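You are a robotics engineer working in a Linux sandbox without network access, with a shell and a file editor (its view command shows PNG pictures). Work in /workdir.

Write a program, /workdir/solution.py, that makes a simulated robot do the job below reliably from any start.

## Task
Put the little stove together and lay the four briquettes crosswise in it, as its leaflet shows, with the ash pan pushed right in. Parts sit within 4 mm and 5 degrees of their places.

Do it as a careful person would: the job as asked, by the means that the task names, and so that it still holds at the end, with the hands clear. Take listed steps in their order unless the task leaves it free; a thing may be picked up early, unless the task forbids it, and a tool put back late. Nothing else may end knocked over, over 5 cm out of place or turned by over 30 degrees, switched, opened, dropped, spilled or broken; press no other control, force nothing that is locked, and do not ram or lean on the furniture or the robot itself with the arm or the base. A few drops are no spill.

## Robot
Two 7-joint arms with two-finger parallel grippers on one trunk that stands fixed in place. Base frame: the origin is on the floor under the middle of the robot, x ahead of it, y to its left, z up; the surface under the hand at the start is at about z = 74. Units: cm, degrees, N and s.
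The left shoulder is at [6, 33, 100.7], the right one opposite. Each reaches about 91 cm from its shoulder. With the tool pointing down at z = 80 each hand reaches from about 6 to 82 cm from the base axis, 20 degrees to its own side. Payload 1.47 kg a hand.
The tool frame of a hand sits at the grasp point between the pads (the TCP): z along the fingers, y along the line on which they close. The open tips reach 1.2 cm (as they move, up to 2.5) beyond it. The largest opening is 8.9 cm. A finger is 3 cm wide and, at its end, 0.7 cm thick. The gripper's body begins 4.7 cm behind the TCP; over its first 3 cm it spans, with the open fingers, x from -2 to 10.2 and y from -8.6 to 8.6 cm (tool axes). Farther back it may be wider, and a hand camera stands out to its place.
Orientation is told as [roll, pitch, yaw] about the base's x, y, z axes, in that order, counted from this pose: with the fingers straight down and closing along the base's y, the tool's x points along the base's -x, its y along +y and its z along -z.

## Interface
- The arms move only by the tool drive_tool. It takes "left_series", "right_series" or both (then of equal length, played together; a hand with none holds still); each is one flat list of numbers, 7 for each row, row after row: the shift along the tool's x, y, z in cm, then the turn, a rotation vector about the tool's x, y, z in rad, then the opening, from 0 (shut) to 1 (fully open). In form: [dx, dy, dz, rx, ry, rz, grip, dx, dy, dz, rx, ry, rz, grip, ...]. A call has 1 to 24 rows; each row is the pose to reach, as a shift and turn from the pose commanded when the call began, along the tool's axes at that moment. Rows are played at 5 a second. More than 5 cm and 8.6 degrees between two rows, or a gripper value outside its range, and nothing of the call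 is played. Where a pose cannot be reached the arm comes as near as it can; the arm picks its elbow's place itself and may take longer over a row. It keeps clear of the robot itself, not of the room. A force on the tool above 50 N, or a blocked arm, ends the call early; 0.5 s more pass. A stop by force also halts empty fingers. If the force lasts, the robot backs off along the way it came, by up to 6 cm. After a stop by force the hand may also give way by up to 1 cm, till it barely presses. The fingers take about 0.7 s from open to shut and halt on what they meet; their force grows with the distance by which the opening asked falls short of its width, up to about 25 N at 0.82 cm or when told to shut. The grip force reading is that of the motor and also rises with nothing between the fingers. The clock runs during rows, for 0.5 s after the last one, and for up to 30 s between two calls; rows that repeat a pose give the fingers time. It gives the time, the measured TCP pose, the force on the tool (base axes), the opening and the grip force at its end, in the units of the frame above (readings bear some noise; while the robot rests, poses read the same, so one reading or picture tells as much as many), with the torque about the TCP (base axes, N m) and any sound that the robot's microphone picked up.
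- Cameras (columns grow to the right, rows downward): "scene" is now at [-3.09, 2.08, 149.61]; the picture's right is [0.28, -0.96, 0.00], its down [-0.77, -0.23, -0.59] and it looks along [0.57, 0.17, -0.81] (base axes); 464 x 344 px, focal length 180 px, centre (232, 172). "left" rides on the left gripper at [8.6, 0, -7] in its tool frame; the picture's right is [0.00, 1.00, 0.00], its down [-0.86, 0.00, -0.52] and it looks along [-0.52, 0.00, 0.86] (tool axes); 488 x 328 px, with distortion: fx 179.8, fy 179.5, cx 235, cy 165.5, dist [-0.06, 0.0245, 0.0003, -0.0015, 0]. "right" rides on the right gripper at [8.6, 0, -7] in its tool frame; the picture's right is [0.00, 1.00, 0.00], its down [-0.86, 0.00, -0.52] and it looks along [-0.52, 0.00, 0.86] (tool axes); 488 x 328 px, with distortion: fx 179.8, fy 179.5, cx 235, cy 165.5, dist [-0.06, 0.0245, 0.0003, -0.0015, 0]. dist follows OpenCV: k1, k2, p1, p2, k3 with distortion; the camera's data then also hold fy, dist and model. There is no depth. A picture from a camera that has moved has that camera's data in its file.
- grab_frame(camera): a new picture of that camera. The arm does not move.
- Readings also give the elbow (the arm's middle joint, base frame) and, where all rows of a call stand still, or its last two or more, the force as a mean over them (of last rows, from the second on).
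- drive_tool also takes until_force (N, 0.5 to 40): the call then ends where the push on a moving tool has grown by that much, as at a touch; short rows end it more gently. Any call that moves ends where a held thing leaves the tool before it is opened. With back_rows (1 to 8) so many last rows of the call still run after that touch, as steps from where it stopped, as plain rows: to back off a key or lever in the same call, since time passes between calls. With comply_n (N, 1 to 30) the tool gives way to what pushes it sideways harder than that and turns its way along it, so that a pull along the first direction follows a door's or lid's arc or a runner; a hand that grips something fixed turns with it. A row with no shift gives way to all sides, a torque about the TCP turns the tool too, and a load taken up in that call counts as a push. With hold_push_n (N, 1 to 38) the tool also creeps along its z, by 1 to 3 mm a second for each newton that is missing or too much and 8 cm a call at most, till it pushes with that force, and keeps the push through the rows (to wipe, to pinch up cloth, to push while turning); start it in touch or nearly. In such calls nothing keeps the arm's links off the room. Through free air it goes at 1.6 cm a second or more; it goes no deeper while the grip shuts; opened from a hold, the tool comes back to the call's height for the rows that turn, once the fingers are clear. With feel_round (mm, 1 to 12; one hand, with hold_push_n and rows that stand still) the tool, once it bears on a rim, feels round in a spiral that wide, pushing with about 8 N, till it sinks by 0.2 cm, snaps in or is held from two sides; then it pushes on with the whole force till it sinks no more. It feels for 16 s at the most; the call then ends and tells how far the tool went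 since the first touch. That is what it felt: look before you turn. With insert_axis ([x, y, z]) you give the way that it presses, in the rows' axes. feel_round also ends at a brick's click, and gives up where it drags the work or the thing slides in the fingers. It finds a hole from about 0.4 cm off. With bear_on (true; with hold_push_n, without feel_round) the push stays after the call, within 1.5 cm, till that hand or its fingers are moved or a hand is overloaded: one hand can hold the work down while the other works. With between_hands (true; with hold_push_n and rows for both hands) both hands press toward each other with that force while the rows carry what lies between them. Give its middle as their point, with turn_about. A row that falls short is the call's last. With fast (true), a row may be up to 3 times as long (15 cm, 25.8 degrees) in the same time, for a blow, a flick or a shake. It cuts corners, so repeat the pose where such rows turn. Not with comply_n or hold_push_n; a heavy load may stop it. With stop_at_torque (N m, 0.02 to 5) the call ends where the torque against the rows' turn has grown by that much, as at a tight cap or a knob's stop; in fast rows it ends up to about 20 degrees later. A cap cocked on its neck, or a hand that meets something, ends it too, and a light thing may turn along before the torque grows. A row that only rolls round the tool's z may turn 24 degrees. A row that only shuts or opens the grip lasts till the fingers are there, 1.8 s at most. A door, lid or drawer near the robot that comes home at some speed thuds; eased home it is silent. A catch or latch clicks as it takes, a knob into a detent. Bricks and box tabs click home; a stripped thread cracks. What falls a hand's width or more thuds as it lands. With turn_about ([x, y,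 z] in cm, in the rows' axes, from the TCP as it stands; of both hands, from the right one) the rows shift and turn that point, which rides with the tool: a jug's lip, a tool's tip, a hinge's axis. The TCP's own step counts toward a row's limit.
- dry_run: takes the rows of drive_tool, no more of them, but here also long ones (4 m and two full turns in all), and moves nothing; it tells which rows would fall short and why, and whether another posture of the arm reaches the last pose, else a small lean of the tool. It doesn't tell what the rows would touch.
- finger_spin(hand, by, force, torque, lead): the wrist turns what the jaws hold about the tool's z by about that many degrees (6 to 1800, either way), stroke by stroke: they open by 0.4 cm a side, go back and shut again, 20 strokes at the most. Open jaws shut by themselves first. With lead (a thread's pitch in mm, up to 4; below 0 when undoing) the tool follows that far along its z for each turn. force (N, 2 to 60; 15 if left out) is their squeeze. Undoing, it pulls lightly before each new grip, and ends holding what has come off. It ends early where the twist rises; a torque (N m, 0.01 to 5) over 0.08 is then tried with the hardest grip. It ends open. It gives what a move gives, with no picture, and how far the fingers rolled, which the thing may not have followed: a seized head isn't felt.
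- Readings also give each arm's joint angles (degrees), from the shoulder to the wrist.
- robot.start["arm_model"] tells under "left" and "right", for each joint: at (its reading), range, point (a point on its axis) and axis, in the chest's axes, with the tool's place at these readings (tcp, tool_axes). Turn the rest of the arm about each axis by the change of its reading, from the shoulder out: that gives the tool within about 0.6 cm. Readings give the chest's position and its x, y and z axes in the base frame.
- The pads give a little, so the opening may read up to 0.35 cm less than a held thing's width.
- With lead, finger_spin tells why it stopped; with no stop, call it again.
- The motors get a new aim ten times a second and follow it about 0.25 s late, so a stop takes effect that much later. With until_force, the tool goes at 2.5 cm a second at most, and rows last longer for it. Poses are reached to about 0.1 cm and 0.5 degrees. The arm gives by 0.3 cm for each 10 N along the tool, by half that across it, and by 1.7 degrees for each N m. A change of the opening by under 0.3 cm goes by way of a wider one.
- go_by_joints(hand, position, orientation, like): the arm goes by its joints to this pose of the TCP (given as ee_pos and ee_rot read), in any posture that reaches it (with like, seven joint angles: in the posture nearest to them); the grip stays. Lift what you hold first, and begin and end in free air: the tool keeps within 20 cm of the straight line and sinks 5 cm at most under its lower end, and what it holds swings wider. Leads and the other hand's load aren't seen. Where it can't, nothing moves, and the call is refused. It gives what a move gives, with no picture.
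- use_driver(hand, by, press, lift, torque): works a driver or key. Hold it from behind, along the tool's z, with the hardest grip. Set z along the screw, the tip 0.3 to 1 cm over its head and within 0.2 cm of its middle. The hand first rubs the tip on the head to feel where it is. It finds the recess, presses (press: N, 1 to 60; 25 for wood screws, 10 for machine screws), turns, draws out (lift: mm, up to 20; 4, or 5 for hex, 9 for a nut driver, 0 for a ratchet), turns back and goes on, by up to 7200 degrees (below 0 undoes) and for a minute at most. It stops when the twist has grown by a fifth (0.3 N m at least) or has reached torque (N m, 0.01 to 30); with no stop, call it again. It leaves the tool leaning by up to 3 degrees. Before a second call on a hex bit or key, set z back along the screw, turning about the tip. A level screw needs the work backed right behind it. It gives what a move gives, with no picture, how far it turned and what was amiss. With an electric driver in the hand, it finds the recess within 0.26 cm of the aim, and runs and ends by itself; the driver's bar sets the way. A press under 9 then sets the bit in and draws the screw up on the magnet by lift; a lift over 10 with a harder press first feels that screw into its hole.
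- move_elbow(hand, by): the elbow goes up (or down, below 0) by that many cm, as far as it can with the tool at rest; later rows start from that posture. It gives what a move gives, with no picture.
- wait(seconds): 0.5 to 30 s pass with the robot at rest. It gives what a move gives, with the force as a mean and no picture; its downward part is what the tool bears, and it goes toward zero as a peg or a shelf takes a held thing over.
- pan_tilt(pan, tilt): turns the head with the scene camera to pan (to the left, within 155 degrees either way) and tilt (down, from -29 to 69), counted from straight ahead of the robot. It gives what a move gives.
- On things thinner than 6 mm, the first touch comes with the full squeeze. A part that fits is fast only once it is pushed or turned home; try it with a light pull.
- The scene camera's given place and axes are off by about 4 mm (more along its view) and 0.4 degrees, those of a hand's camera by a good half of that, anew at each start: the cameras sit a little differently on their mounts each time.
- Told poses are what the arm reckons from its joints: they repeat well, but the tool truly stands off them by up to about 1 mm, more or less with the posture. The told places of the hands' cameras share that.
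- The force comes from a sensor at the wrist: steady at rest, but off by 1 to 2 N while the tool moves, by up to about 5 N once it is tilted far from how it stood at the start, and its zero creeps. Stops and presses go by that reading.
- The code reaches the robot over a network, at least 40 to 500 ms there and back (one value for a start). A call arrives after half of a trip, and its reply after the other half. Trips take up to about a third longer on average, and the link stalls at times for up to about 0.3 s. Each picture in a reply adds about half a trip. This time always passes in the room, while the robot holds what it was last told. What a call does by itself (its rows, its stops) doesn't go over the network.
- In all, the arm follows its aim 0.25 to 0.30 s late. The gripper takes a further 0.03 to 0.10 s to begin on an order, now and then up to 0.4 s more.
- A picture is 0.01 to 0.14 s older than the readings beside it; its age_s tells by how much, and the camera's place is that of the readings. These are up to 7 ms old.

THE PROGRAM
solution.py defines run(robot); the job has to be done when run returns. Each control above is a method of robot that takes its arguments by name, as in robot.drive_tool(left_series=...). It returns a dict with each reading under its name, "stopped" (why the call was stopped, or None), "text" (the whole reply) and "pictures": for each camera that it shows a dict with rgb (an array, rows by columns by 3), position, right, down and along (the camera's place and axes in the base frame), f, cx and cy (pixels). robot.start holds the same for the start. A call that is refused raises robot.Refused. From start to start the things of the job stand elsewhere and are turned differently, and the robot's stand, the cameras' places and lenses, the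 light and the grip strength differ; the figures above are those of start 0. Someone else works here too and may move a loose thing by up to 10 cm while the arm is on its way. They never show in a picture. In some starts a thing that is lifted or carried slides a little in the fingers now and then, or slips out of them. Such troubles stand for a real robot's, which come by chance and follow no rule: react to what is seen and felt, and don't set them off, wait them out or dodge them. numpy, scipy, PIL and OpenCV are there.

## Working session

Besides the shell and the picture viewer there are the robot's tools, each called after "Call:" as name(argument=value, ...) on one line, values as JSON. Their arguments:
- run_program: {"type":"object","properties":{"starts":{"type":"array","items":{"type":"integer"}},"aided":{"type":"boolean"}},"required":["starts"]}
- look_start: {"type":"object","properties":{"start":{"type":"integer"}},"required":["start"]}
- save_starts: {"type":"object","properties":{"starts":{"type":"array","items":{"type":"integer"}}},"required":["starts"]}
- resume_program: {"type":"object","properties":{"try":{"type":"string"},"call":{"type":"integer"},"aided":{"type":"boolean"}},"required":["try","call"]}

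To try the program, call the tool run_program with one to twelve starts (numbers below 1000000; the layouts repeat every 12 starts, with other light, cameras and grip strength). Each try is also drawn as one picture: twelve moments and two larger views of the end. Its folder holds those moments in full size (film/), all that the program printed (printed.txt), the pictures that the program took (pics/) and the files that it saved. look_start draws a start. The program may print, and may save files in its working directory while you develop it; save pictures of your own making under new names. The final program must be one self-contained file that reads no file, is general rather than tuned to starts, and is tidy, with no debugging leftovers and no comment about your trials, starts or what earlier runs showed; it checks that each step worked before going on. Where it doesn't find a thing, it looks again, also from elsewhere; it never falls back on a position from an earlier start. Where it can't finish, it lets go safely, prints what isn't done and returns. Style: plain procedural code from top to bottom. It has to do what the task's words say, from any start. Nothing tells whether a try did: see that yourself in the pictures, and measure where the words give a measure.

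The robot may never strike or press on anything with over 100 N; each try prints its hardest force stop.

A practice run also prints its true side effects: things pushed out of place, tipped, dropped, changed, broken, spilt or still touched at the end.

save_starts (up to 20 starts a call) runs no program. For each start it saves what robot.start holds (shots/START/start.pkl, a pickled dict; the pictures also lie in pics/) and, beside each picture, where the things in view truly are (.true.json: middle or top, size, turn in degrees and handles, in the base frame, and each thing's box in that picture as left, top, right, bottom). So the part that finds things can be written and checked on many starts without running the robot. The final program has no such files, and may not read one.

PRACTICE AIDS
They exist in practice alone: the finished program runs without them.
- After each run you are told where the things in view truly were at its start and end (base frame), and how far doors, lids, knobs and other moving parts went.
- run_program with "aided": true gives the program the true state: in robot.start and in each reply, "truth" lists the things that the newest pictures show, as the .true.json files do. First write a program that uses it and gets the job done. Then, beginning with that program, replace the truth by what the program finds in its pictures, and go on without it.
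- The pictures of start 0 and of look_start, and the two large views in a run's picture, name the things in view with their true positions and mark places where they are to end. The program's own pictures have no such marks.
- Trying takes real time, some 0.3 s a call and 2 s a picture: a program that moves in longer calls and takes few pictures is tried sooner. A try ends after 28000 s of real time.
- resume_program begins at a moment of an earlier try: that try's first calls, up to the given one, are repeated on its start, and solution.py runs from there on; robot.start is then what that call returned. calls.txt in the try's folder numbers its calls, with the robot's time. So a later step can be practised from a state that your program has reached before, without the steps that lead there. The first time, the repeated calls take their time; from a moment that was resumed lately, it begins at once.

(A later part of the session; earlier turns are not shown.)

```bash
cd /workdir && cat src/c_vision.py src/d_motion.py
```

```text
# ---------------------------------------------------------------- pictures

CAMERA = pose((8.56, 0, -7.03), (0, -31.15, 0)) @ pose(turn=(0, 0, 90))   # in the tool's frame

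# kind: its colour, the heights at which its outline is sought, and how true its shape is
LOOKS = {"frame": ("blue", (0.5, 4.9, 13.5), 0.03), "pan": ("steel", (1.5,), 0.04), "grate": ("dark", (0.6,), 0.03),
         "briquette": ("dark", (1.75,), 0.12), "pot rest": ("dark", (0.9,), 0.03),
         "narrow tile": ("beige", (8.5,), 0.06), "wide tile": ("red", (8.5,), 0.06)}


def ramp(x, zero, one):
    return np.clip((x - zero) / (one - zero), 0, 1)


def camera(view):
    return view["told"] @ state["mount"][view["hand"]]


def pixels(view, points):
    """Projects points given in the camera's frame."""
    depth = np.maximum(points[..., 2], 0.3)
    x, y = points[..., 0] / depth, points[..., 1] / depth
    fx, fy, cx, cy, k1, k2, p1, p2, k3 = view["lens"]
    r = np.minimum(x * x + y * y, 4)
    s = 1 + r * (k1 + r * (k2 + r * k3))
    return np.stack([fx * (x * s + 2 * p1 * x * y + p2 * (r + 2 * x * x)) + cx,
                     fy * (y * s + p1 * (r + 2 * y * y) + 2 * p2 * x * y) + cy], -1)


def sample(image, uv, method=cv2.INTER_LINEAR):
    """Reads an image at a list or a grid of pixels; it is 0 outside."""
    if uv.ndim == 2:
        return sample(image, uv[:, None], method)[:, 0]
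    return cv2.remap(image, np.clip(uv, -9, 9999).astype(np.float32), None, method)


def seen_at(view, image, points):
    return sample(image, pixels(view, placed(inv(camera(view)), points)))


def uncovered(view, things):
    """A mask of the pixels that show none of the things' boxes."""
    mask = np.ones(view["image"].shape[:2], np.uint8)
    for boxes, T in things:
        for piece in boxes:
            points = placed(inv(camera(view)) @ T, skin(piece[None], 3))
            points = points[points[:, 2] > np.maximum(0.3 * norm(points[:, :2], axis=1), 1)]
            if len(points):
                cv2.fillConvexPoly(mask, cv2.convexHull(np.rint(pixels(view, points)).astype(np.int32)), 0)
    return cv2.erode(mask, np.ones((5, 5)), borderValue=0).astype(np.float32)


def view_of(hand, picture, width):
    told = pose(picture["position"])
    told[:3, :3] = Rotation.from_matrix(np.array([picture["right"], picture["down"], picture["along"]]).T).as_matrix()
    view = {"hand": hand, "told": told, "image": cv2.GaussianBlur(picture["rgb"].astype(np.float32), (0, 0), 0.5),
            "lens": (picture["f"], picture.get("fy", picture["f"]), picture["cx"], picture["cy"],
                     *picture.get("dist", np.zeros(5)))}
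    view["clear"] = uncovered(view, [(hand_boxes(width)[:-2], told @ inv(CAMERA))])
    return view


def look(hand):
    view = view_of(hand, snapshot(hand), opening(hand))
    note_tool(hand, view["told"] @ inv(CAMERA), 0.4)
    return view


def snapshot(hand):
    return state["robot"].grab_frame(camera=hand)["pictures"][hand]


def log_colour(view):
    return np.log(cv2.GaussianBlur(view["image"], (0, 0), 0.6) + 4)


def learn_wood(hand, views):
    """Takes the bench's colour in this camera as the measure for all other colours."""
    bench = np.array([(x, y, TABLE) for x in range(35, 75) for y in range(-30, 30)], float)
    tones = np.concatenate([seen_at(view, log_colour(view), bench)[seen_at(view, view["clear"], bench) > 0.9]
                            for view in views])
    state["wood"][hand] = np.median(tones[tones[:, 0] - tones[:, 2] > 0.2], axis=0)


def colour(view, name):
    """For each pixel, how well it matches a named colour, from 0 to 1."""
    if "wood" not in view:
        r, g, b = np.moveaxis(log_colour(view) - state["wood"][view["hand"]], 2, 0)
        warm, green, light = r - b, g - (r + b) / 2, (r + g + b) / 3
        blue = ramp(warm, -0.75, -1.05)
        grey = ramp(warm + 0.35 * np.minimum(light + 0.3, 0), -0.2, -0.45) * ramp(green, 0.03, 0)
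        grey *= ramp(warm, -1.25, -0.95)
        red = ramp(green, -0.08, -0.16) * ramp(warm, 0, 0.2)
        view.update(blue=blue, dark=grey * ramp(light, 0.1, -0.1), steel=np.maximum(grey * ramp(light, -0.5, 0), red),
                    beige=ramp(green, -0.01, 0.02) * ramp(green - 0.2 * warm, 0.03, 0.06) * ramp(light, -1.5, 0.6),
                    red=red * ramp(light, -2, 0), wood=ramp(abs(warm), 0.18, 0.08) * ramp(abs(green), 0.05, 0.025))
    return view[name]


# ---------------------------------------------------------------- fitting a shape to pictures

def in_sight(view, points, others):
    """Which points lie in the picture, hidden neither by the hand nor by other things."""
    seen = seen_at(view, view["clear"], points) > 0.9
    for boxes, T in others:
        seen[seen] = ~hides(boxes, placed(inv(T), camera(view)[:3, 3]), placed(inv(T), points[seen]))
    return seen


def visible_edges(kind, T, view, others):
    """Edge points that the view shows, their directions, and on which sides the part lies."""
    to_camera = inv(camera(view)) @ T
    eye = inv(to_camera)[:3, 3]
    if kind == "briquette":
        hull = cv2.convexHull(pixels(view, placed(to_camera, BRIQUETTE_SKIN)).astype(np.float32), returnPoints=False)
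        corners = BRIQUETTE_SKIN[hull[:, 0]]
        runs = [(a + (b - a) * (i + 0.5) / n, unit(b - a)) for a, b in zip(corners, np.roll(corners, -1, 0))
                for n in [int(norm(b - a) / 0.3) + 1] for i in range(n)]
        points, directions = np.moveaxis(np.array(runs), 1, 0)
    else:
        points, directions = edges(kind)
        every = slice(None, None, 2 if norm(eye) > 30 and len(points) > 1000 else 1)
        points, directions = points[every], directions[every]
    keep = in_sight(view, placed(T, points), [*others, (solid(kind), T)])
    keep &= norm(np.cross(directions, unit(points - eye)), axis=1) > 0.3
    points, directions = points[keep], directions[keep]
    across = unit(np.cross(directions, points - eye))
    margin = 0.6 if kind == "briquette" else 0.15
    sides = np.array([hides(SHAPES[kind], eye, eye + 3 * (points + s * margin * across - eye)) for s in (1, -1)]).T
    if kind == "briquette":
        inward = (across * ((0, 0, 1.75) - points)).sum(1)
        sides = np.array([inward > 0, inward <= 0]).T
    return points, directions, sides


def edge_evidence(kind, T, view, others, about, span):
    """Across each visible edge: the picture's contrast, and how the edge moves with part and camera."""
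    points, directions, sides = visible_edges(kind, T, view, others)
    if len(points) < 5:
        return None
    to_camera = inv(camera(view)) @ T
    q = placed(to_camera, points)
    uv = pixels(view, q)
    along = unit(pixels(view, placed(to_camera, points + 0.01 * directions)) - uv)
    normal = along[:, ::-1] * (1, -1)
    rate = np.stack([((pixels(view, q + 0.01 * e) - uv) * normal).sum(1) / 0.01 for e in np.eye(3)], 1)
    to_about = inv(about) @ camera(view)
    push = rate @ to_about[:3, :3].T
    J = np.zeros((len(q), 18))
    J[:, :6] = np.c_[push, np.radians(np.cross(placed(to_about, q), push))]
    J[:, 6 + 6 * HANDS.index(view["hand"]):][:, :6] = -np.c_[rate, np.radians(np.cross(q, rate))]

    line = uv[:, None] + np.arange(-span - 2, span + 2.1, 0.5)[:, None] * normal[:, None]
    tones = sum(sample(view["image"], line + s * along[:, None], cv2.INTER_CUBIC) for s in (-1, 0, 1)) / 3
    contrast = norm(tones[:, 5:-3] - tones[:, 3:-5], axis=2) * sample(view["clear"], line[:, 4:-4])
    own = sample(colour(view, LOOKS[kind][0]), line)
    own = np.maximum(own[:, 8:] * sides[:, :1], own[:, :-8] * sides[:, 1:])

    offsets = uv[:, None] - uv
    apart = abs((offsets * normal[:, None]).sum(2))
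    crowded = ((apart > 0.4) & (apart < 2.6) & (norm(offsets, axis=2) < 4.5) & (abs(normal @ normal.T) > 0.8)).any(1)
    error = np.hypot(0.3, LOOKS[kind][2] * norm(rate, axis=1)) * np.where(crowded, 3, 1)
    in_line = ((apart < 2) & (abs(normal @ normal.T) > 0.95)).sum(1)
    return J, contrast, 0.3 + 0.7 * ramp(own, 0, 0.5), error, 4 / (5 + in_line), ~sides.all(1)


def best_twist(J, strength, spread, span):
    """Of many twists within the spread, the one that puts most edges on contrast."""
    few = slice(None, None, len(J) // 500 + 1)
    J, strength = J[few, :6], strength[few]
    best, rows = np.zeros(6), np.arange(len(J))
    for scale in (1, 0.3, 0.1):
        blur = max(0.1 * scale * np.median(norm(J * spread, axis=1)), 0.5)
        soft = cv2.GaussianBlur(strength.astype(np.float32), (0, 1), 2 * blur)
        twists = best + SCATTER * spread * scale
        at = np.clip(np.rint(2 * (twists @ J.T + span)).astype(int), 0, 4 * span)
        best = twists[np.argmax(soft[rows, at].mean(1) * (1 - 0.01 * ((twists / spread) ** 2).sum(1)))]
    return best


SCATTER = np.vstack([np.zeros(6), np.random.default_rng(0).normal(size=(4000, 6))])


def fit(kind, T, views, spread, others=(), about=None, calibrate=False):
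    """Fits a part's pose to the pictures, and with calibrate also the cameras' mounts.

    spread is how far the pose may be off, along and about the axes of about (or its own).
    Returns the pose and the share of its outline that the pictures bear out.
    """
    about = T if about is None else about
    spread = np.concatenate([spread, np.tile(np.repeat([0.2, 0.4], 3), 2) * (1 if calibrate else 1e-4)])
    total, share = np.zeros(18), 0.0
    for span in (36, 8, 4):
        evidence = [e for e in (edge_evidence(kind, T, v, others, about, span) for v in views) if e]
        if not evidence:
            return T, 0.0
        J, contrast, own, error, worth, outline = (np.concatenate(column) for column in zip(*evidence))
        twist = np.zeros(18)
        if span > 8:
            twist[:6] = best_twist(J, np.minimum(contrast, 25) * own * (worth / error)[:, None] ** 0.5, spread[:6], span)
        else:
            left, middle, right = contrast[:, :-2], contrast[:, 1:-1], contrast[:, 2:]
            peaks = ((middle >= left) & (middle > right)) * np.sqrt(middle) * own[:, 1:-1]
            places = np.arange(0.5 - span, span - 0.4, 0.5) + 0.25 * (left - right) / np.minimum(left + right - 2 * middle, -1e-3)
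            rows = np.arange(len(J))
            for loose in np.array([1, 0.6, 0.3, 0.1]) * span / 4:
                width = np.minimum(error, 1.5) + loose
                pick = np.argmax(peaks * np.exp(-0.5 * ((places - (J @ twist)[:, None]) / (2 * width[:, None])) ** 2), 1)
                offset = places[rows, pick]
                firm = ramp(middle[rows, pick], 3, 14) * own[rows, pick + 1] * (peaks[rows, pick] > 0)
                for _ in range(3):
                    weight = worth * firm / error ** 2 / (1 + ((offset - J @ twist) / width) ** 2) ** 2
                    twist = np.linalg.solve((J.T * weight) @ J + np.diag(spread ** -2.0),
                                            (J.T * weight) @ offset - total / spread ** 2)
            borne = (abs(offset - J @ twist) < 0.3 + 1.2 * np.minimum(error, 1.5)) * ramp(firm, 0.1, 0.5)
            counts = np.where(outline, 1, 0.4)
            share = borne @ counts / (counts.sum() + 8)
        total += twist
        step = about @ pose(twist[:3], twist[3:6]) @ inv(about)
        T, about = step @ T, step @ about
        for hand, change in zip(HANDS, twist[6:].reshape(2, 6) * calibrate):
            state["mount"][hand] = state["mount"][hand] @ pose(change[:3], change[3:])
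    return T, share


def on_table(shift, turn, height=0.05):
    """The spread of a pose that can only slide and turn on a level surface."""
    return np.array([shift, shift, height, 0.1, 0.1, turn])


# ---------------------------------------------------------------- finding parts

CELL = 0.4
BENCH = np.stack(np.meshgrid(np.arange(18, 94, CELL), np.arange(-66, 70, CELL), indexing="ij"), -1)


def bench_points(height):
    return np.dstack([BENCH, np.full(BENCH.shape[:2], TABLE + height)])


def seen_from_above(name, views, masks, height):
    """For each bench cell, how well the pictures agree on the colour at that height."""
    points = bench_points(height)
    total, weights = 0, 1e-9
    for view, mask in zip(views, masks):
        rays = camera(view)[:3, 3] - points
        weight = seen_at(view, mask, points) * (np.maximum(rays[..., 2], 0) / norm(rays, axis=2)) ** 4
        total = total + weight * np.log1p(8 * seen_at(view, colour(view, name), points))
        weights = weights + weight
    return (np.expm1(total / weights) / 8).astype(np.float32)


def candidates(kind, views, others, base, count):
    """Scores and level poses at which the part's colour, seen from above, has the part's outline."""
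    name, heights, _ = LOOKS[kind]
    masks = [view["clear"] * uncovered(view, others) for view in views]
    cells = np.stack(np.meshgrid(*[np.arange(-40, 41) * CELL] * 2, [0], indexing="ij"), -1).reshape(-1, 3)
    yaws = np.arange(0, 360 if kind in ("frame", "pan", "pot rest") else 180, 4)
    scores, found = np.zeros((len(yaws), *BENCH.shape[:2])), []
    for height in heights:
        plan = seen_from_above(name, views, masks, base + height)
        flattened = SHAPES[kind][SHAPES[kind][:, 1, 2] > height - 1.4] * (1, 1, 0) + [(0, 0, -9), (0, 0, 9)]
        for score, yaw in zip(scores, yaws):
            outside = distance_to(flattened, placed(flat(0, 0, 0, -yaw), cells)).reshape(81, 81)
            inner, ring = ramp(outside, 0.2, -0.2), ramp(outside, -0.2, 0.2) * (outside < 1.1)
            score += cv2.filter2D(plan, -1, inner / inner.sum() - ring / ring.sum())
    for _ in range(count):
        k, i, j = np.unravel_index(scores.argmax(), scores.shape)
        if scores[k, i, j] < 0.1:
            break
        found.append((scores[k, i, j], flat(*BENCH[i, j], TABLE + base, yaws[k])))
        scores[abs(wrap((yaws - yaws[k]) * 360 / (yaws[-1] + 4))) < 50, max(i - 6, 0):i + 7, max(j - 6, 0):j + 7] = 0
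    return found


def footprint(kind, T):
    """Distance of each bench cell from the part, seen from above."""
    points = placed(T, skin(SHAPES[kind], CELL))[:, :2]
    i, j = np.clip(np.rint((points - BENCH[0, 0]) / CELL).astype(int), 0, np.array(BENCH.shape[:2]) - 1).T
    free = np.ones(BENCH.shape[:2], np.uint8)
    free[i, j] = 0
    return cv2.distanceTransform(free, cv2.DIST_L2, 5) * CELL


def things(*but):
    """Boxes and poses of all that is known, but for the named parts."""
    known = [(solid(p["kind"]), p["pose"]) for p in parts if all(p is not q for q in but)]
    return known + [(RACK_SLOT, T) for T in state["rack"]] + SHELF


def frame_pose():
    return parts[0]["pose"]


def set_frame(F):
    """Notes a new pose of the frame; what is built in goes along."""
    change = F @ inv(frame_pose())
    for part in parts:
        if part["built"]:
            part["pose"] = change @ part["pose"]


def find_frame(views):
    """Finds the frame. The first time, the two cameras' mounts are measured on it as well."""
    first, results = not parts, []
    if not first:
        T, share = fit("frame", frame_pose(), views, on_table(0.4, 2), things(parts[0]))
        if share > 0.72:
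            set_frame(T)
            return True
    for score, T in candidates("frame", views, [], 0, 6):
        if first:
            state["mount"] = {hand: np.eye(4) for hand in HANDS}
        inside = [(solid(p["kind"]), T @ inv(frame_pose()) @ p["pose"]) for p in parts[1:] if p["built"]]
        T, share = fit("frame", T, views, on_table(0.6, 3), inside, calibrate=first)
        T, share = fit("frame", T, views, on_table(0.2, 1), inside, calibrate=first)
        results.append((0.5 * score + share, share, T, dict(state["mount"])))
    if not results or max(r[1] for r in results) < 0.6:
        return False
    _, _, F, state["mount"] = max(results, key=lambda r: r[0])
    if first:
        parts.append({"kind": "frame", "pose": F, "built": True})
    set_frame(F)
    return True


def find_loose_parts(views):
    """Finds all parts that are not built in yet. Returns the kinds of which one is missing."""
    parts[:], state["rack"], missing = [p for p in parts if p["built"]], [], []
    for kind in ("pan", "grate", "narrow tile", "wide tile", "pot rest", "briquette"):
        wanted = sum(k == kind for k, _ in PLACES) - sum(p["kind"] == kind for p in parts)
        if not wanted:
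            continue
        results, base = [], 0.8 * ("tile" in kind)
        for score, T in candidates(kind, views, things()[:1], base, wanted + 5):
            T, share = fit(kind, T, views, on_table(0.5, 3), things() + [(RACK_SLOT, T)] * ("tile" in kind))
            results.append((score + share, T))
        for value, T in sorted(results, key=lambda r: -r[0]):
            body = placed(T, skin(SHAPES[kind], 1))
            shared = np.mean([distance_to(boxes, placed(inv(P), body)) < 0.3 for boxes, P in things()], axis=1)
            if wanted and value > 0.95 and shared.max() < 0.15:
                parts.append({"kind": kind, "pose": T, "built": False})
                state["rack"] += [T] * ("tile" in kind)
                wanted -= 1
        missing += [kind] * wanted
    return missing


def map_clutter(views):
    """For each bench cell, up to what height something unknown may stand there."""
    masks = [view["clear"] * uncovered(view, things()[:-len(SHELF)]) for view in views]
    taken = np.min([footprint(p["kind"], p["pose"]) for p in parts], axis=0) > 2
    taken &= BENCH[..., 0] < SHELF_EDGE - 0.5
    state["clutter"] = np.zeros(BENCH.shape[:2])
    for height in np.arange(0, 17, 2.0):
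        points = bench_points(height)
        seen = np.array([seen_at(view, mask, points) > 0.9 for view, mask in zip(views, masks)])
        wood = np.array([seen_at(view, colour(view, "wood"), points) > 0.5 for view in views])
        taken &= (seen & wood).sum(0) < 0.4 * seen.sum(0)
        state["clutter"][cv2.morphologyEx(taken.astype(np.uint8), cv2.MORPH_OPEN, np.ones((2, 2))) > 0] = height + 1


def at_cells(grid, points):
    """Reads a map of the bench at level positions."""
    cells = np.clip(np.rint((points[..., :2] - BENCH[0, 0]) / CELL).astype(int), 0, np.array(grid.shape) - 1)
    return grid[cells[..., 0], cells[..., 1]]


# ---------------------------------------------------------------- arms

SHOULDER = {"left": np.array([6.0, 33.0, 100.7]), "right": np.array([6.0, -33.0, 100.7])}
SIDE = {"left": 1, "right": -1}


def call(control, **arguments):
    """Uses a control of the robot and keeps its reading."""
    try:
        state["reading"] = getattr(state["robot"], control)(**arguments)
    except state["robot"].Refused as refusal:
        raise Trouble(f"the robot refused a move: {refusal}") from None
    return state["reading"]


def read_tool(hand):
    T = pose(state["reading"][hand + "_ee_pos"])
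    T[:3, :3] = Rotation.from_euler("xyz", state["reading"][hand + "_ee_rot"], degrees=True).as_matrix()
    return T @ DOWN


def note_tool(hand, T, trust):
    """Notes where a tool is; a held part goes along.

    The arm rounds its aim, so the aim is tracked apart and follows a close reading only by trust.
    """
    aim = state["aim"][hand]
    distance, angle = gap(aim, T)
    trust = 1 if distance > 0.25 or angle > 0.8 else trust
    state["aim"][hand] = aim @ pose(trust * (inv(aim) @ T)[:3, 3], trust * turn_of(inv(aim) @ T))
    state["tool"][hand] = T
    if hand in state["held"]:
        state["held"][hand]["pose"] = T @ inv(state["held"][hand]["grip"])


def tool_pose(hand):
    return state["tool"][hand]


def opening(hand):
    return state["reading"][hand + "_opening"]


def bearing(hand, point):
    out = point - SHOULDER[hand]
    return np.degrees(np.arctan2(out[1], out[0]))


def lean_and_yaw(T):
    """Splits a tool's orientation into a yaw followed by a lean about a level axis."""
    axis = np.cross(-UP, T[:3, 2])
    lean = unit(axis) * np.degrees(np.arctan2(norm(axis), -T[2, 2]))
    return lean, yaw_of(pose(turn=-lean) @ T @ DOWN)


def posture(hand, T):
    """With the elbow up: the cm that the arm could still stretch, and the roll of its last joint."""
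    out = T[:3, 3] - 24.7 * T[:3, 2] - SHOULDER[hand]
    along = unit(out - T[:3, 2] * (out @ T[:3, 2]))
    return 64.9 - norm(out - 7.6 * along), np.degrees(np.arctan2(along @ T[:3, 1], along @ T[:3, 0]))


def in_reach(hand, T):
    """The pose, leant toward the shoulder as far as the arm needs it."""
    axis = unit(np.cross(T[:3, 3] - SHOULDER[hand], UP))
    for lean in range(0, 50, 2):
        leant = pose(T[:3, 3], lean * axis) @ pose(-T[:3, 3]) @ T
        if posture(hand, leant)[0] > 1.5:
            break
    return leant


def rows_between(hand, A, B, roll, step):
    """Poses from A to B; the tool turns the way round that the last joint allows."""
    (lean_a, yaw_a), (lean_b, yaw_b) = lean_and_yaw(A), lean_and_yaw(B)
    turn = wrap(yaw_b - yaw_a)
    roll += turn - bearing(hand, B[:3, 3]) + bearing(hand, A[:3, 3])
    extra = -360 * np.sign(roll) * (abs(roll) > 180 and abs(turn) > 15)
    degrees = abs(turn + extra) + norm(lean_b - lean_a)
    count = int(np.ceil(max(norm(B[:3, 3] - A[:3, 3]) / step, degrees / min(8.0, 2.5 * step + 1), 1)))
    rows = [pose(A[:3, 3] + s * (B[:3, 3] - A[:3, 3]), lean_a + s * (lean_b - lean_a))
            @ flat(0, 0, 0, yaw_a + s * (turn + extra)) @ DOWN for s in np.arange(1, count + 1) / count]
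    return rows, roll + extra


def move(hand, *poses, step=4.0, width=None, **options):
    """Drives the tool through the poses. Returns why it was stopped, or None."""
    if width is not None:
        state["grip"][hand] = float(np.clip(width / FULL_OPENING, 0, 1))
    rows, at = [], state["aim"][hand]
    roll = SIDE[hand] * state["reading"][hand + "_joint angles"][6]
    for T in poses:
        more, roll = rows_between(hand, at, T, roll, step)
        rows, at = rows + more, T
    for chunk in np.array_split(np.array(rows), int(np.ceil(len(rows) / 24))):
        series = [[*R[:3, 3], *np.radians(turn_of(R)), state["grip"][hand]] for R in inv(state["aim"][hand]) @ chunk]
        stopped = call("drive_tool", **{hand + "_series": np.ravel(series).tolist()}, **options)["stopped"]
        state["aim"][hand] = chunk[-1]
        note_tool(hand, read_tool(hand), 1 if stopped else 0.1)
        if stopped:
            return stopped
    return None


def set_grip(hand, width):
    state["grip"][hand] = float(np.clip(width / FULL_OPENING, 0, 1))
    call("drive_tool", **{hand + "_series": [0, 0, 0, 0, 0, 0, state["grip"][hand]] * 3})
```

```bash
cd /workdir && cat src/e_plan.py; cat hooks.py 2>/dev/null || cat src/hooks.py
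```

```text
# ---------------------------------------------------------------- choosing grasps

# kind: where the fingertips close on it, its width there, the opening to come with,
# and how far the tool may lean along the part and across it
GRIPS = {"pan": ((-2.9, 0, 0.35), 1.5, 4.0, 10, 3), "grate": ((0, 0, 0.72), 0.7, 3.0, 10, 3),
         "briquette": ((0, 0, 1.25), 3.5, 4.7, 30, 16), "pot rest": ((0, 0, 0.15), 1.8, 3.6, 15, 4),
         "narrow tile": ((0, 0, 6.6), 1.2, 2.4, 20, 7), "wide tile": ((0, 0, 6.6), 1.2, 2.4, 20, 7)}
OVERHEAD = 17.5   # height over the bench at which things are carried
PAN_RUN = 14.2    # how far in front of its place the pan starts


def raised(T, height):
    return pose((0, 0, height)) @ T


@functools.cache
def hand_skin(width):
    return skin(hand_boxes(width), 0.7)


def strain(hand, T):
    """A cost for being near the end of the arm's reach or of the wrist's roll."""
    spare, roll = posture(hand, T)
    return 2 * max(2.5 - spare, 0) ** 2 + 100 * (spare < 0.3) + (max(abs(roll) - 130, 0) / 8) ** 2 + abs(roll) / 300


def crowding(T, width, others):
    """A cost for the hand coming close to things; 100 or more where it would touch a known one."""
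    points = placed(T, hand_skin(width))
    cost = min(np.sum(points[:, 2] - TABLE < at_cells(state["clutter"], points)) / 8, 40)
    for boxes, P in others:
        local = placed(inv(P), points)
        near = local[((local > boxes[:, 0].min(0) - 1) & (local < boxes[:, 1].max(0) + 1)).all(1)]
        if len(near):
            distance = distance_to(boxes, near).min()
            cost += 8 * max(1 - distance, 0) ** 2 + 100 * (distance < 0.03)
    return cost


def way_in(kind, goal, built):
    """The part's poses from over its goal down to it."""
    start = goal @ pose((-PAN_RUN, 0, 0)) if kind == "pan" and built else goal
    top = TABLE + OVERHEAD - goal[2, 3]
    return [raised(start, height) for height in np.linspace(top, 0, 6)] + [goal]


def best_goal(hand, part, grip, goal, built):
    """Of the ways round in which the part may lie at its goal, the one that suits this grip best."""
    options, others = [], things(part)
    for flip in (0,) if part["kind"] in ("pan", "pot rest") else (0, 180):
        tools = [T @ grip for T in way_in(part["kind"], goal @ flat(0, 0, 0, flip), built)]
        cost = max(strain(hand, T) for T in tools[1:])
        if cost < 300:
            cost += max(crowding(T, GRIPS[part["kind"]][1] + 0.6, others) for T in tools[2:])
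        options.append((cost, flip))
    return min(options)


def backed_off(T, distance):
    """The tool's pose, drawn back upward in the plane of its fingers."""
    return pose(distance * unit(UP - T[:3, 1] * T[2, 1])) @ T


def best_grasp(part, goal, built):
    """Cost, hand, the tool's pose on the part as it comes to grip, and once it has gripped."""
    site, width, wide, most, most_across = GRIPS[part["kind"]]
    round_part = part["kind"] == "briquette"
    pivot = pose((0, 0, 1.75) if round_part else site)
    others, options = things(part), []
    for hand, flip, lean, slide in itertools.product(HANDS, (0, 180), np.arange(-most, most + 1, 5.0),
                                                     (0, -2, 2) if round_part else (0,)):
        square = (pose(site, (0, 0, flip)) @ pose((slide + np.clip(-0.04 * lean, -0.8, 0.8), 0, 0), (0, lean, 0))
                  @ DOWN @ pose((0, 0, -tip_reach(width) - 1.5 * np.tan(np.radians(abs(lean))))))
        for across in np.linspace(-most_across, most_across, 9):
            pick = pivot @ pose(turn=(across, 0, 0)) @ inv(pivot) @ square
            tools = [backed_off(part["pose"] @ pick, distance) for distance in (0, 2, 4.5)]
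            cost = 6 * (lean / most) ** 2 + 6 * abs(across / most_across) + abs(slide) + strain(hand, tools[2])
            options.append((cost, hand, pick, pick if round_part else square, tools))
    best, placing = (np.inf,), {}
    for cost, hand, pick, grip, tools in sorted(options, key=lambda option: option[0]):
        if cost > min(best[0], 300):
            break
        cost += max(crowding(T, wide, others) for T in tools)
        if cost < best[0]:
            if (hand, id(grip)) not in placing:
                placing[hand, id(grip)] = best_goal(hand, part, grip, goal, built)[0]
            best = min(best, (cost + placing[hand, id(grip)], hand, pick, grip), key=lambda option: option[0])
    return best


# ---------------------------------------------------------------- choosing where the frame stands

# Level poses are pairs of complex numbers here: a position and a heading.
POSTS = np.array([7.3 + 6.5j, -7.3 + 6.5j, 7.3 - 6.5j, -7.3 - 6.5j])
REACH = {"pan": 68, "grate": 67, "briquette": 69, "narrow tile": 66, "wide tile": 66, "pot rest": 68}
TRAIL = 14.5   # drawn by a post, the frame follows like a trailer of this length
FIXED = 1 << 20


def level(T):
    return complex(*T[:2, 3]), complex(*T[:2, 0])


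def lifted(position, heading):
    return flat(position.real, position.imag, TABLE, np.degrees(np.angle(heading)))


def at_level(grid, points):
    return at_cells(grid, np.stack([points.real, points.imag], -1))


def drawn(position, heading, post, pull):
    """The frame's pose after a post has been drawn by a straight pull."""
    angle = np.angle(heading * post / pull)
    turned = heading * np.exp(1j * (2 * np.arctan(np.tan(angle / 2) * np.exp(-abs(pull) / TRAIL)) - angle))
    return position + pull + (heading - turned) * post, turned


def frame_outline():
    corners = np.array([8.6 + 7.8j, 8.6 - 7.8j, 6.2 - 7.8j, 6.2 - 11.3j, 0.8 - 11.3j, 0.8 - 12.8j])
    corners = np.concatenate([corners, -corners[::-1].conj()])
    return np.concatenate([np.linspace(a, b, int(abs(b - a) / 1.2) + 1, endpoint=False)
                           for a, b in zip(corners, np.roll(corners, -1))])


def pan_corridor():
    return np.array([x + 1j * y for x in np.linspace(-6.6, 6.6, 11) for y in np.arange(-11.3, -28, -1.2)
                     if y > -23 or abs(x) < 3])


def beyond_reach(position, heading, places):
    """By how many cm the worst of these places lies too far for the hands that can fetch its part."""
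    worst = np.zeros(np.shape(position))
    for kind, seat in places:
        spots = np.array([-10.7j, -(10.7 + PAN_RUN) * 1j] if kind == "pan" else [level(seat)[0]])
        spots = np.asarray(position)[..., None] + np.asarray(heading)[..., None] * spots
        for part in (p for p in parts if p["kind"] == kind and not p["built"]):
            far = {hand: norm((part["pose"][:3, 3] - SHOULDER[hand])[:2]) for hand in HANDS}
            over = [np.maximum(abs(spots - complex(*SHOULDER[hand][:2])) - REACH[kind], 26 - spots.real).max(-1)
                    for hand in HANDS if far[hand] <= max(min(far.values()), 66)]
            worst = np.maximum(worst, np.min(over, axis=0))
    return worst


def obstacle_map():
    """For each bench cell, one bit for each loose part that lies there, and FIXED for the rest."""
    position, heading = level(frame_pose())
    bits = np.where((cv2.dilate(state["clutter"], np.ones((5, 5))) > 0) | (BENCH[..., 0] > SHELF_EDGE), FIXED, 0)
    room = np.full(bits.shape, 9.0)
    for i, part in enumerate(parts):
        if not part["built"]:
            distance = footprint(part["kind"], part["pose"])
            margin = np.clip(at_level(distance, position + heading * frame_outline()).min() - 0.45, 0, 0.9)
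            bits |= np.where(distance <= margin, FIXED if "tile" in part["kind"] else 1 << i, 0)
            room = np.minimum(room, distance) if part["kind"] != "pan" else room
    for T in state["rack"]:
        bits |= np.where(footprint("narrow tile", T) <= 0.9, FIXED, 0)
    return bits, room


def in_pans_way(bits, position, heading):
    pans = sum(1 << i for i, part in enumerate(parts) if part["kind"] == "pan")
    corridor = np.asarray(position)[..., None] + np.asarray(heading)[..., None] * pan_corridor()
    return np.bitwise_or.reduce(at_level(bits, corridor), axis=-1) & ~pans


def plan_frame(needed, later):
    """Up to three pulls that bring the places within reach, and the parts that lie in the way."""
    bits, room = obstacle_map()
    outline, farthest = frame_outline(), max(frame_pose()[0, 3], 60) + 1
    lengths, ways = np.arange(1.5, 25, 1.5), np.exp(1j * np.radians(np.arange(0, 360, 15)))
    shoulders = np.array([complex(*SHOULDER[hand][:2]) for hand in HANDS])

    def judge(position, heading, hit, effort):
        if needed[0][0] == "pan":
            hit = hit | in_pans_way(bits, position, heading)
        gap = at_level(room, position[:, None] + heading[:, None] * outline).min(1)
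        return (effort + 25 * sum((hit >> i) & 1 for i in range(len(parts))) + 1000 * (hit >= FIXED)
                + 30 * beyond_reach(position, heading, needed) + np.minimum(3 * beyond_reach(position, heading, later), 15)
                + 2.5 * np.maximum(5 - gap, 0)), hit

    position, heading = level(frame_pose())
    cost, hit = judge(np.array([position]), np.array([heading]), np.array([0]), 0.0)
    best, beam = (cost[0], hit[0], []), [(position, heading, 0, 0.0, [])]
    for _ in range(3):
        grown = []
        for (position, heading, swept, effort, pulls), post in itertools.product(beam, POSTS):
            pull = ways[abs(np.angle(heading * post / ways)) < np.radians(115), None] * lengths
            to, turned = drawn(position, heading, post, pull)
            touched = np.bitwise_or.reduce(at_level(bits, to[..., None] + turned[..., None] * outline), axis=2)
            touched = np.bitwise_or.accumulate(touched, axis=1) | swept
            hitch = position + heading * post
            far = np.maximum(abs((hitch + pull)[..., None] - shoulders), abs(hitch - shoulders)).min(2)
            keep = (touched < FIXED) & (far < 67) & (to.real < farthest) & (abs(pull) > 2)
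            if keep.any():
                pull, to, turned, touched = pull[keep], to[keep], turned[keep], touched[keep]
                spent = effort + 7 + 0.3 * abs(pull)
                cost, hit = judge(to, turned, touched, spent)
                grown += [(cost[i], hit[i], (to[i], turned[i], touched[i], spent[i], pulls + [(post, pull[i])]))
                          for i in np.argsort(cost)[:40:2]]
        grown.sort(key=lambda option: option[0])
        if grown and grown[0][0] < best[0]:
            best = (*grown[0][:2], grown[0][2][4])
        beam = [option[2] for option in grown[:80:2]]
    if best[1] >= FIXED:
        raise Trouble("there is no room to slide the pan in")
    return best[2], [part for i, part in enumerate(parts) if best[1] >> i & 1]


def free_spot(part, pulls):
    """A pose on the bench for a part, clear of all else and of where the frame is going."""
    position, heading = level(frame_pose())
    used = [position + heading * frame_outline()]
    for post, pull in pulls:
        used += [p + h * frame_outline() for p, h in zip(*drawn(position, heading, post, pull * np.linspace(0.1, 1, 10)))]
        position, heading = drawn(position, heading, post, pull)
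    used = np.concatenate(used + [position + heading * pan_corridor()])
    room = cv2.distanceTransform((state["clutter"] == 0).astype(np.uint8), cv2.DIST_L2, 5) * CELL
    room = np.min([room] + [footprint(p["kind"], p["pose"]) for p in parts if p is not part], axis=0)
    body, options = skin(SHAPES[part["kind"]], 1.5), []
    now, facing = level(part["pose"])
    for x, y, turn in itertools.product(range(30, 68, 2), range(-44, 45, 2), (0, 45, 90, 135)):
        T = lifted(complex(x, y), facing * np.exp(1j * np.radians(turn)))
        points = placed(T, body)
        gap = at_cells(room, points).min()
        if gap > 1.5 and points[:, 0].min() > 26:
            gap = min(gap, abs((points[::4, 0] + 1j * points[::4, 1])[:, None] - used[::2]).min() - 1)
            options.append((6 * max(6 - gap, 0) + 100 * (gap < 1) + 0.5 * abs(complex(x, y) - now) + turn / 45, T))
    return min(options, key=lambda option: option[0])[1]


# ---- dev hooks
import pickle, time, sys, traceback
np.set_printoptions(precision=2, suppress=True, linewidth=220)
_LOG = open('log.txt', 'w'); _raw = []; _fits = []; _n = [0]; _truth = [None]; _snaps = []
def _p(*a):
    print('%6.1f' % state['reading']['time_s'], *a, file=_LOG, flush=True)
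def _from_truth(t):
    n=t['name'];x,y,z=t['centre'];a=t['yaw'];z0=t['foot_top_z'][0]
    if n=='stove frame': return 'frame',flat(x,y,z0,a)@pose((0,1.75,0)),t['tilt']
    if n=='ash pan': return 'pan',flat(x,y,z0,a+90)@pose((-4.1,0,0)),t['tilt']
    if n=='pot rest': return 'pot rest',flat(x,y,z0,a+90)@pose((0,-2.03,0)),t['tilt']
    k={'grate':'grate','test briquette':'briquette','narrow clay tile':'narrow tile','wide clay tile':'wide tile'}.get(n)
    if k: return k,flat(x,y,z0,a),t['tilt']
def _err(kind, T):
    tr = _truth[0]
    if not tr: return ''
    tr = tr['things'] if isinstance(tr, dict) else tr
    c = [r for r in map(_from_truth, tr) if r and r[0] == kind]
    if not c: return 'no truth'
    _, B, tilt = min(c, key=lambda r: norm(r[1][:3,3]-T[:3,3]))
    D = inv(B) @ T; a = yaw_of(D)
    if kind not in ('frame','pan','pot rest'): a = (a+90) % 180 - 90
    return 'ERR %s %.1f tilt %.1f/%s' % (D[:3,3], a, np.degrees(np.arccos(min(T[2,2],1))), tilt)
_call0 = call
def call(control, **a):
    _n[0] += 1
    r = _call0(control, **a)
    hand = a.get('hand') or ('left' if 'left_series' in a else 'right')
    o = {k: v for k, v in a.items() if 'series' not in k and k not in ('hand','like','orientation')}
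    rows = len(a.get(hand+'_series', [])) // 7
    _p('#%d' % _n[0], control[:5], hand[0], rows, o or '', np.array(r[hand+'_ee_pos']), np.round(r[hand+'_ee_rot'],1), 'F', np.round(r[hand+'_wrist_force'],1), 'T', np.round(r[hand+'_torque'],2), 'op', r[hand+'_opening'],
       'J', np.round(r[hand+'_joint angles']).astype(int)[[2,3,6]], r['stopped'] or '', [l for l in r['text'].split('\n') if 'sound' in l.lower() or 'short' in l.lower()] or '')
    return r
def snapshot(hand):
    _n[0] += 1
    r = state['robot'].grab_frame(camera=hand)
    _truth[0] = r.get('truth')
    _raw.append((hand, r['pictures'][hand], opening(hand), _truth[0]))
    _p('#%d' % _n[0], 'look', hand, 'view', len(_raw) - 1)
    return r['pictures'][hand]
_look0 = look
def look(hand):
    v = _look0(hand); v['id'] = len(_raw) - 1
    return v
_fit0 = fit
def fit(kind, T, views, spread, others=(), about=None, calibrate=False):
    mount = dict(state['mount']); t = time.process_time()
    R, share = _fit0(kind, T, views, spread, others, about, calibrate)
    who = sys._getframe(1).f_code.co_name
    if not who.startswith('find_'):
        _fits.append(dict(kind=kind, T=T, ids=[v['id'] for v in views], spread=spread, others=list(others), about=about, R=R, share=share, mount=mount, who=who))
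        D = inv(T) @ R
        _p('   fit%d' % (len(_fits)-1), who, kind, 'share %.2f' % share, 'moved', D[:3,3], turn_of(D), _err(kind, R), '%.1fs' % (time.process_time()-t))
        if calibrate: _p('   mounts', [np.r_[M[:3,3], turn_of(M)] for M in state['mount'].values()])
    return R, share
def _wrap(name):
    f = globals()[name]
    def g(*a, **k):
        _p('>>', name, *[x if isinstance(x, (str, int, complex)) else x.get('kind') if isinstance(x, dict) else '' for x in a])
        r = f(*a, **k)
        if name == 'survey':
            _p('   found', r, [(p['kind'][:2], *np.round(p['pose'][:2,3],1).tolist(), round(yaw_of(p['pose']))) for p in parts])
        if name in ('survey', 'build_in'):
            _snaps.append((name, _n[0], {k: (dict(v) if isinstance(v, dict) else v) for k, v in state.items() if k not in ('robot', 'reading')}, [dict(p) for p in parts]))
        return r
    globals()[name] = g
for _name in ('survey', 'build_in', 'take', 'line_up', 'release', 'pull_frame', 'set_aside', 'calibrate', 'slide_in', 'lower_in', 'let_go', 'inspect', 'sink'):
    if _name in globals(): _wrap(_name)
_misfit0 = misfit
def misfit(part, goal):
    r = _misfit0(part, goal); D = inv(goal) @ part['pose']; _p('   misfit %.2f' % r, D[:3,3], turn_of(D)); return r
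_grasp0 = best_grasp
def best_grasp(part, goal, built):
    t = time.process_time(); r = _grasp0(part, goal, built)
    _p('   grasp', part['kind'], part['pose'][:2,3], '%.1f' % r[0], *([r[1], 'lean %.0f' % np.degrees(np.arcsin(r[2][2,0])), 'x %.1f' % r[2][0,3], 'across %.0f' % np.degrees(np.arcsin(r[2][2,1]))] if len(r) > 1 else []), '%.1fs' % (time.process_time()-t)); return r
_print0 = print
def print(*a, **k):
    if 'file' in k or 'in place' not in str(a): _print0(*a, **k)
    if 'file' not in k: _p('PRINT', *a)
_run0 = run
def run(robot):
    t = time.process_time()
    try:
        _run0(robot)
    except Exception:
        _p(traceback.format_exc()); print(traceback.format_exc().strip().split('\n')[-1])
    _p('cpu', time.process_time() - t)
    pickle.dump((_raw, _fits, _snaps, state['wood']), open('data.pkl', 'wb'))
```

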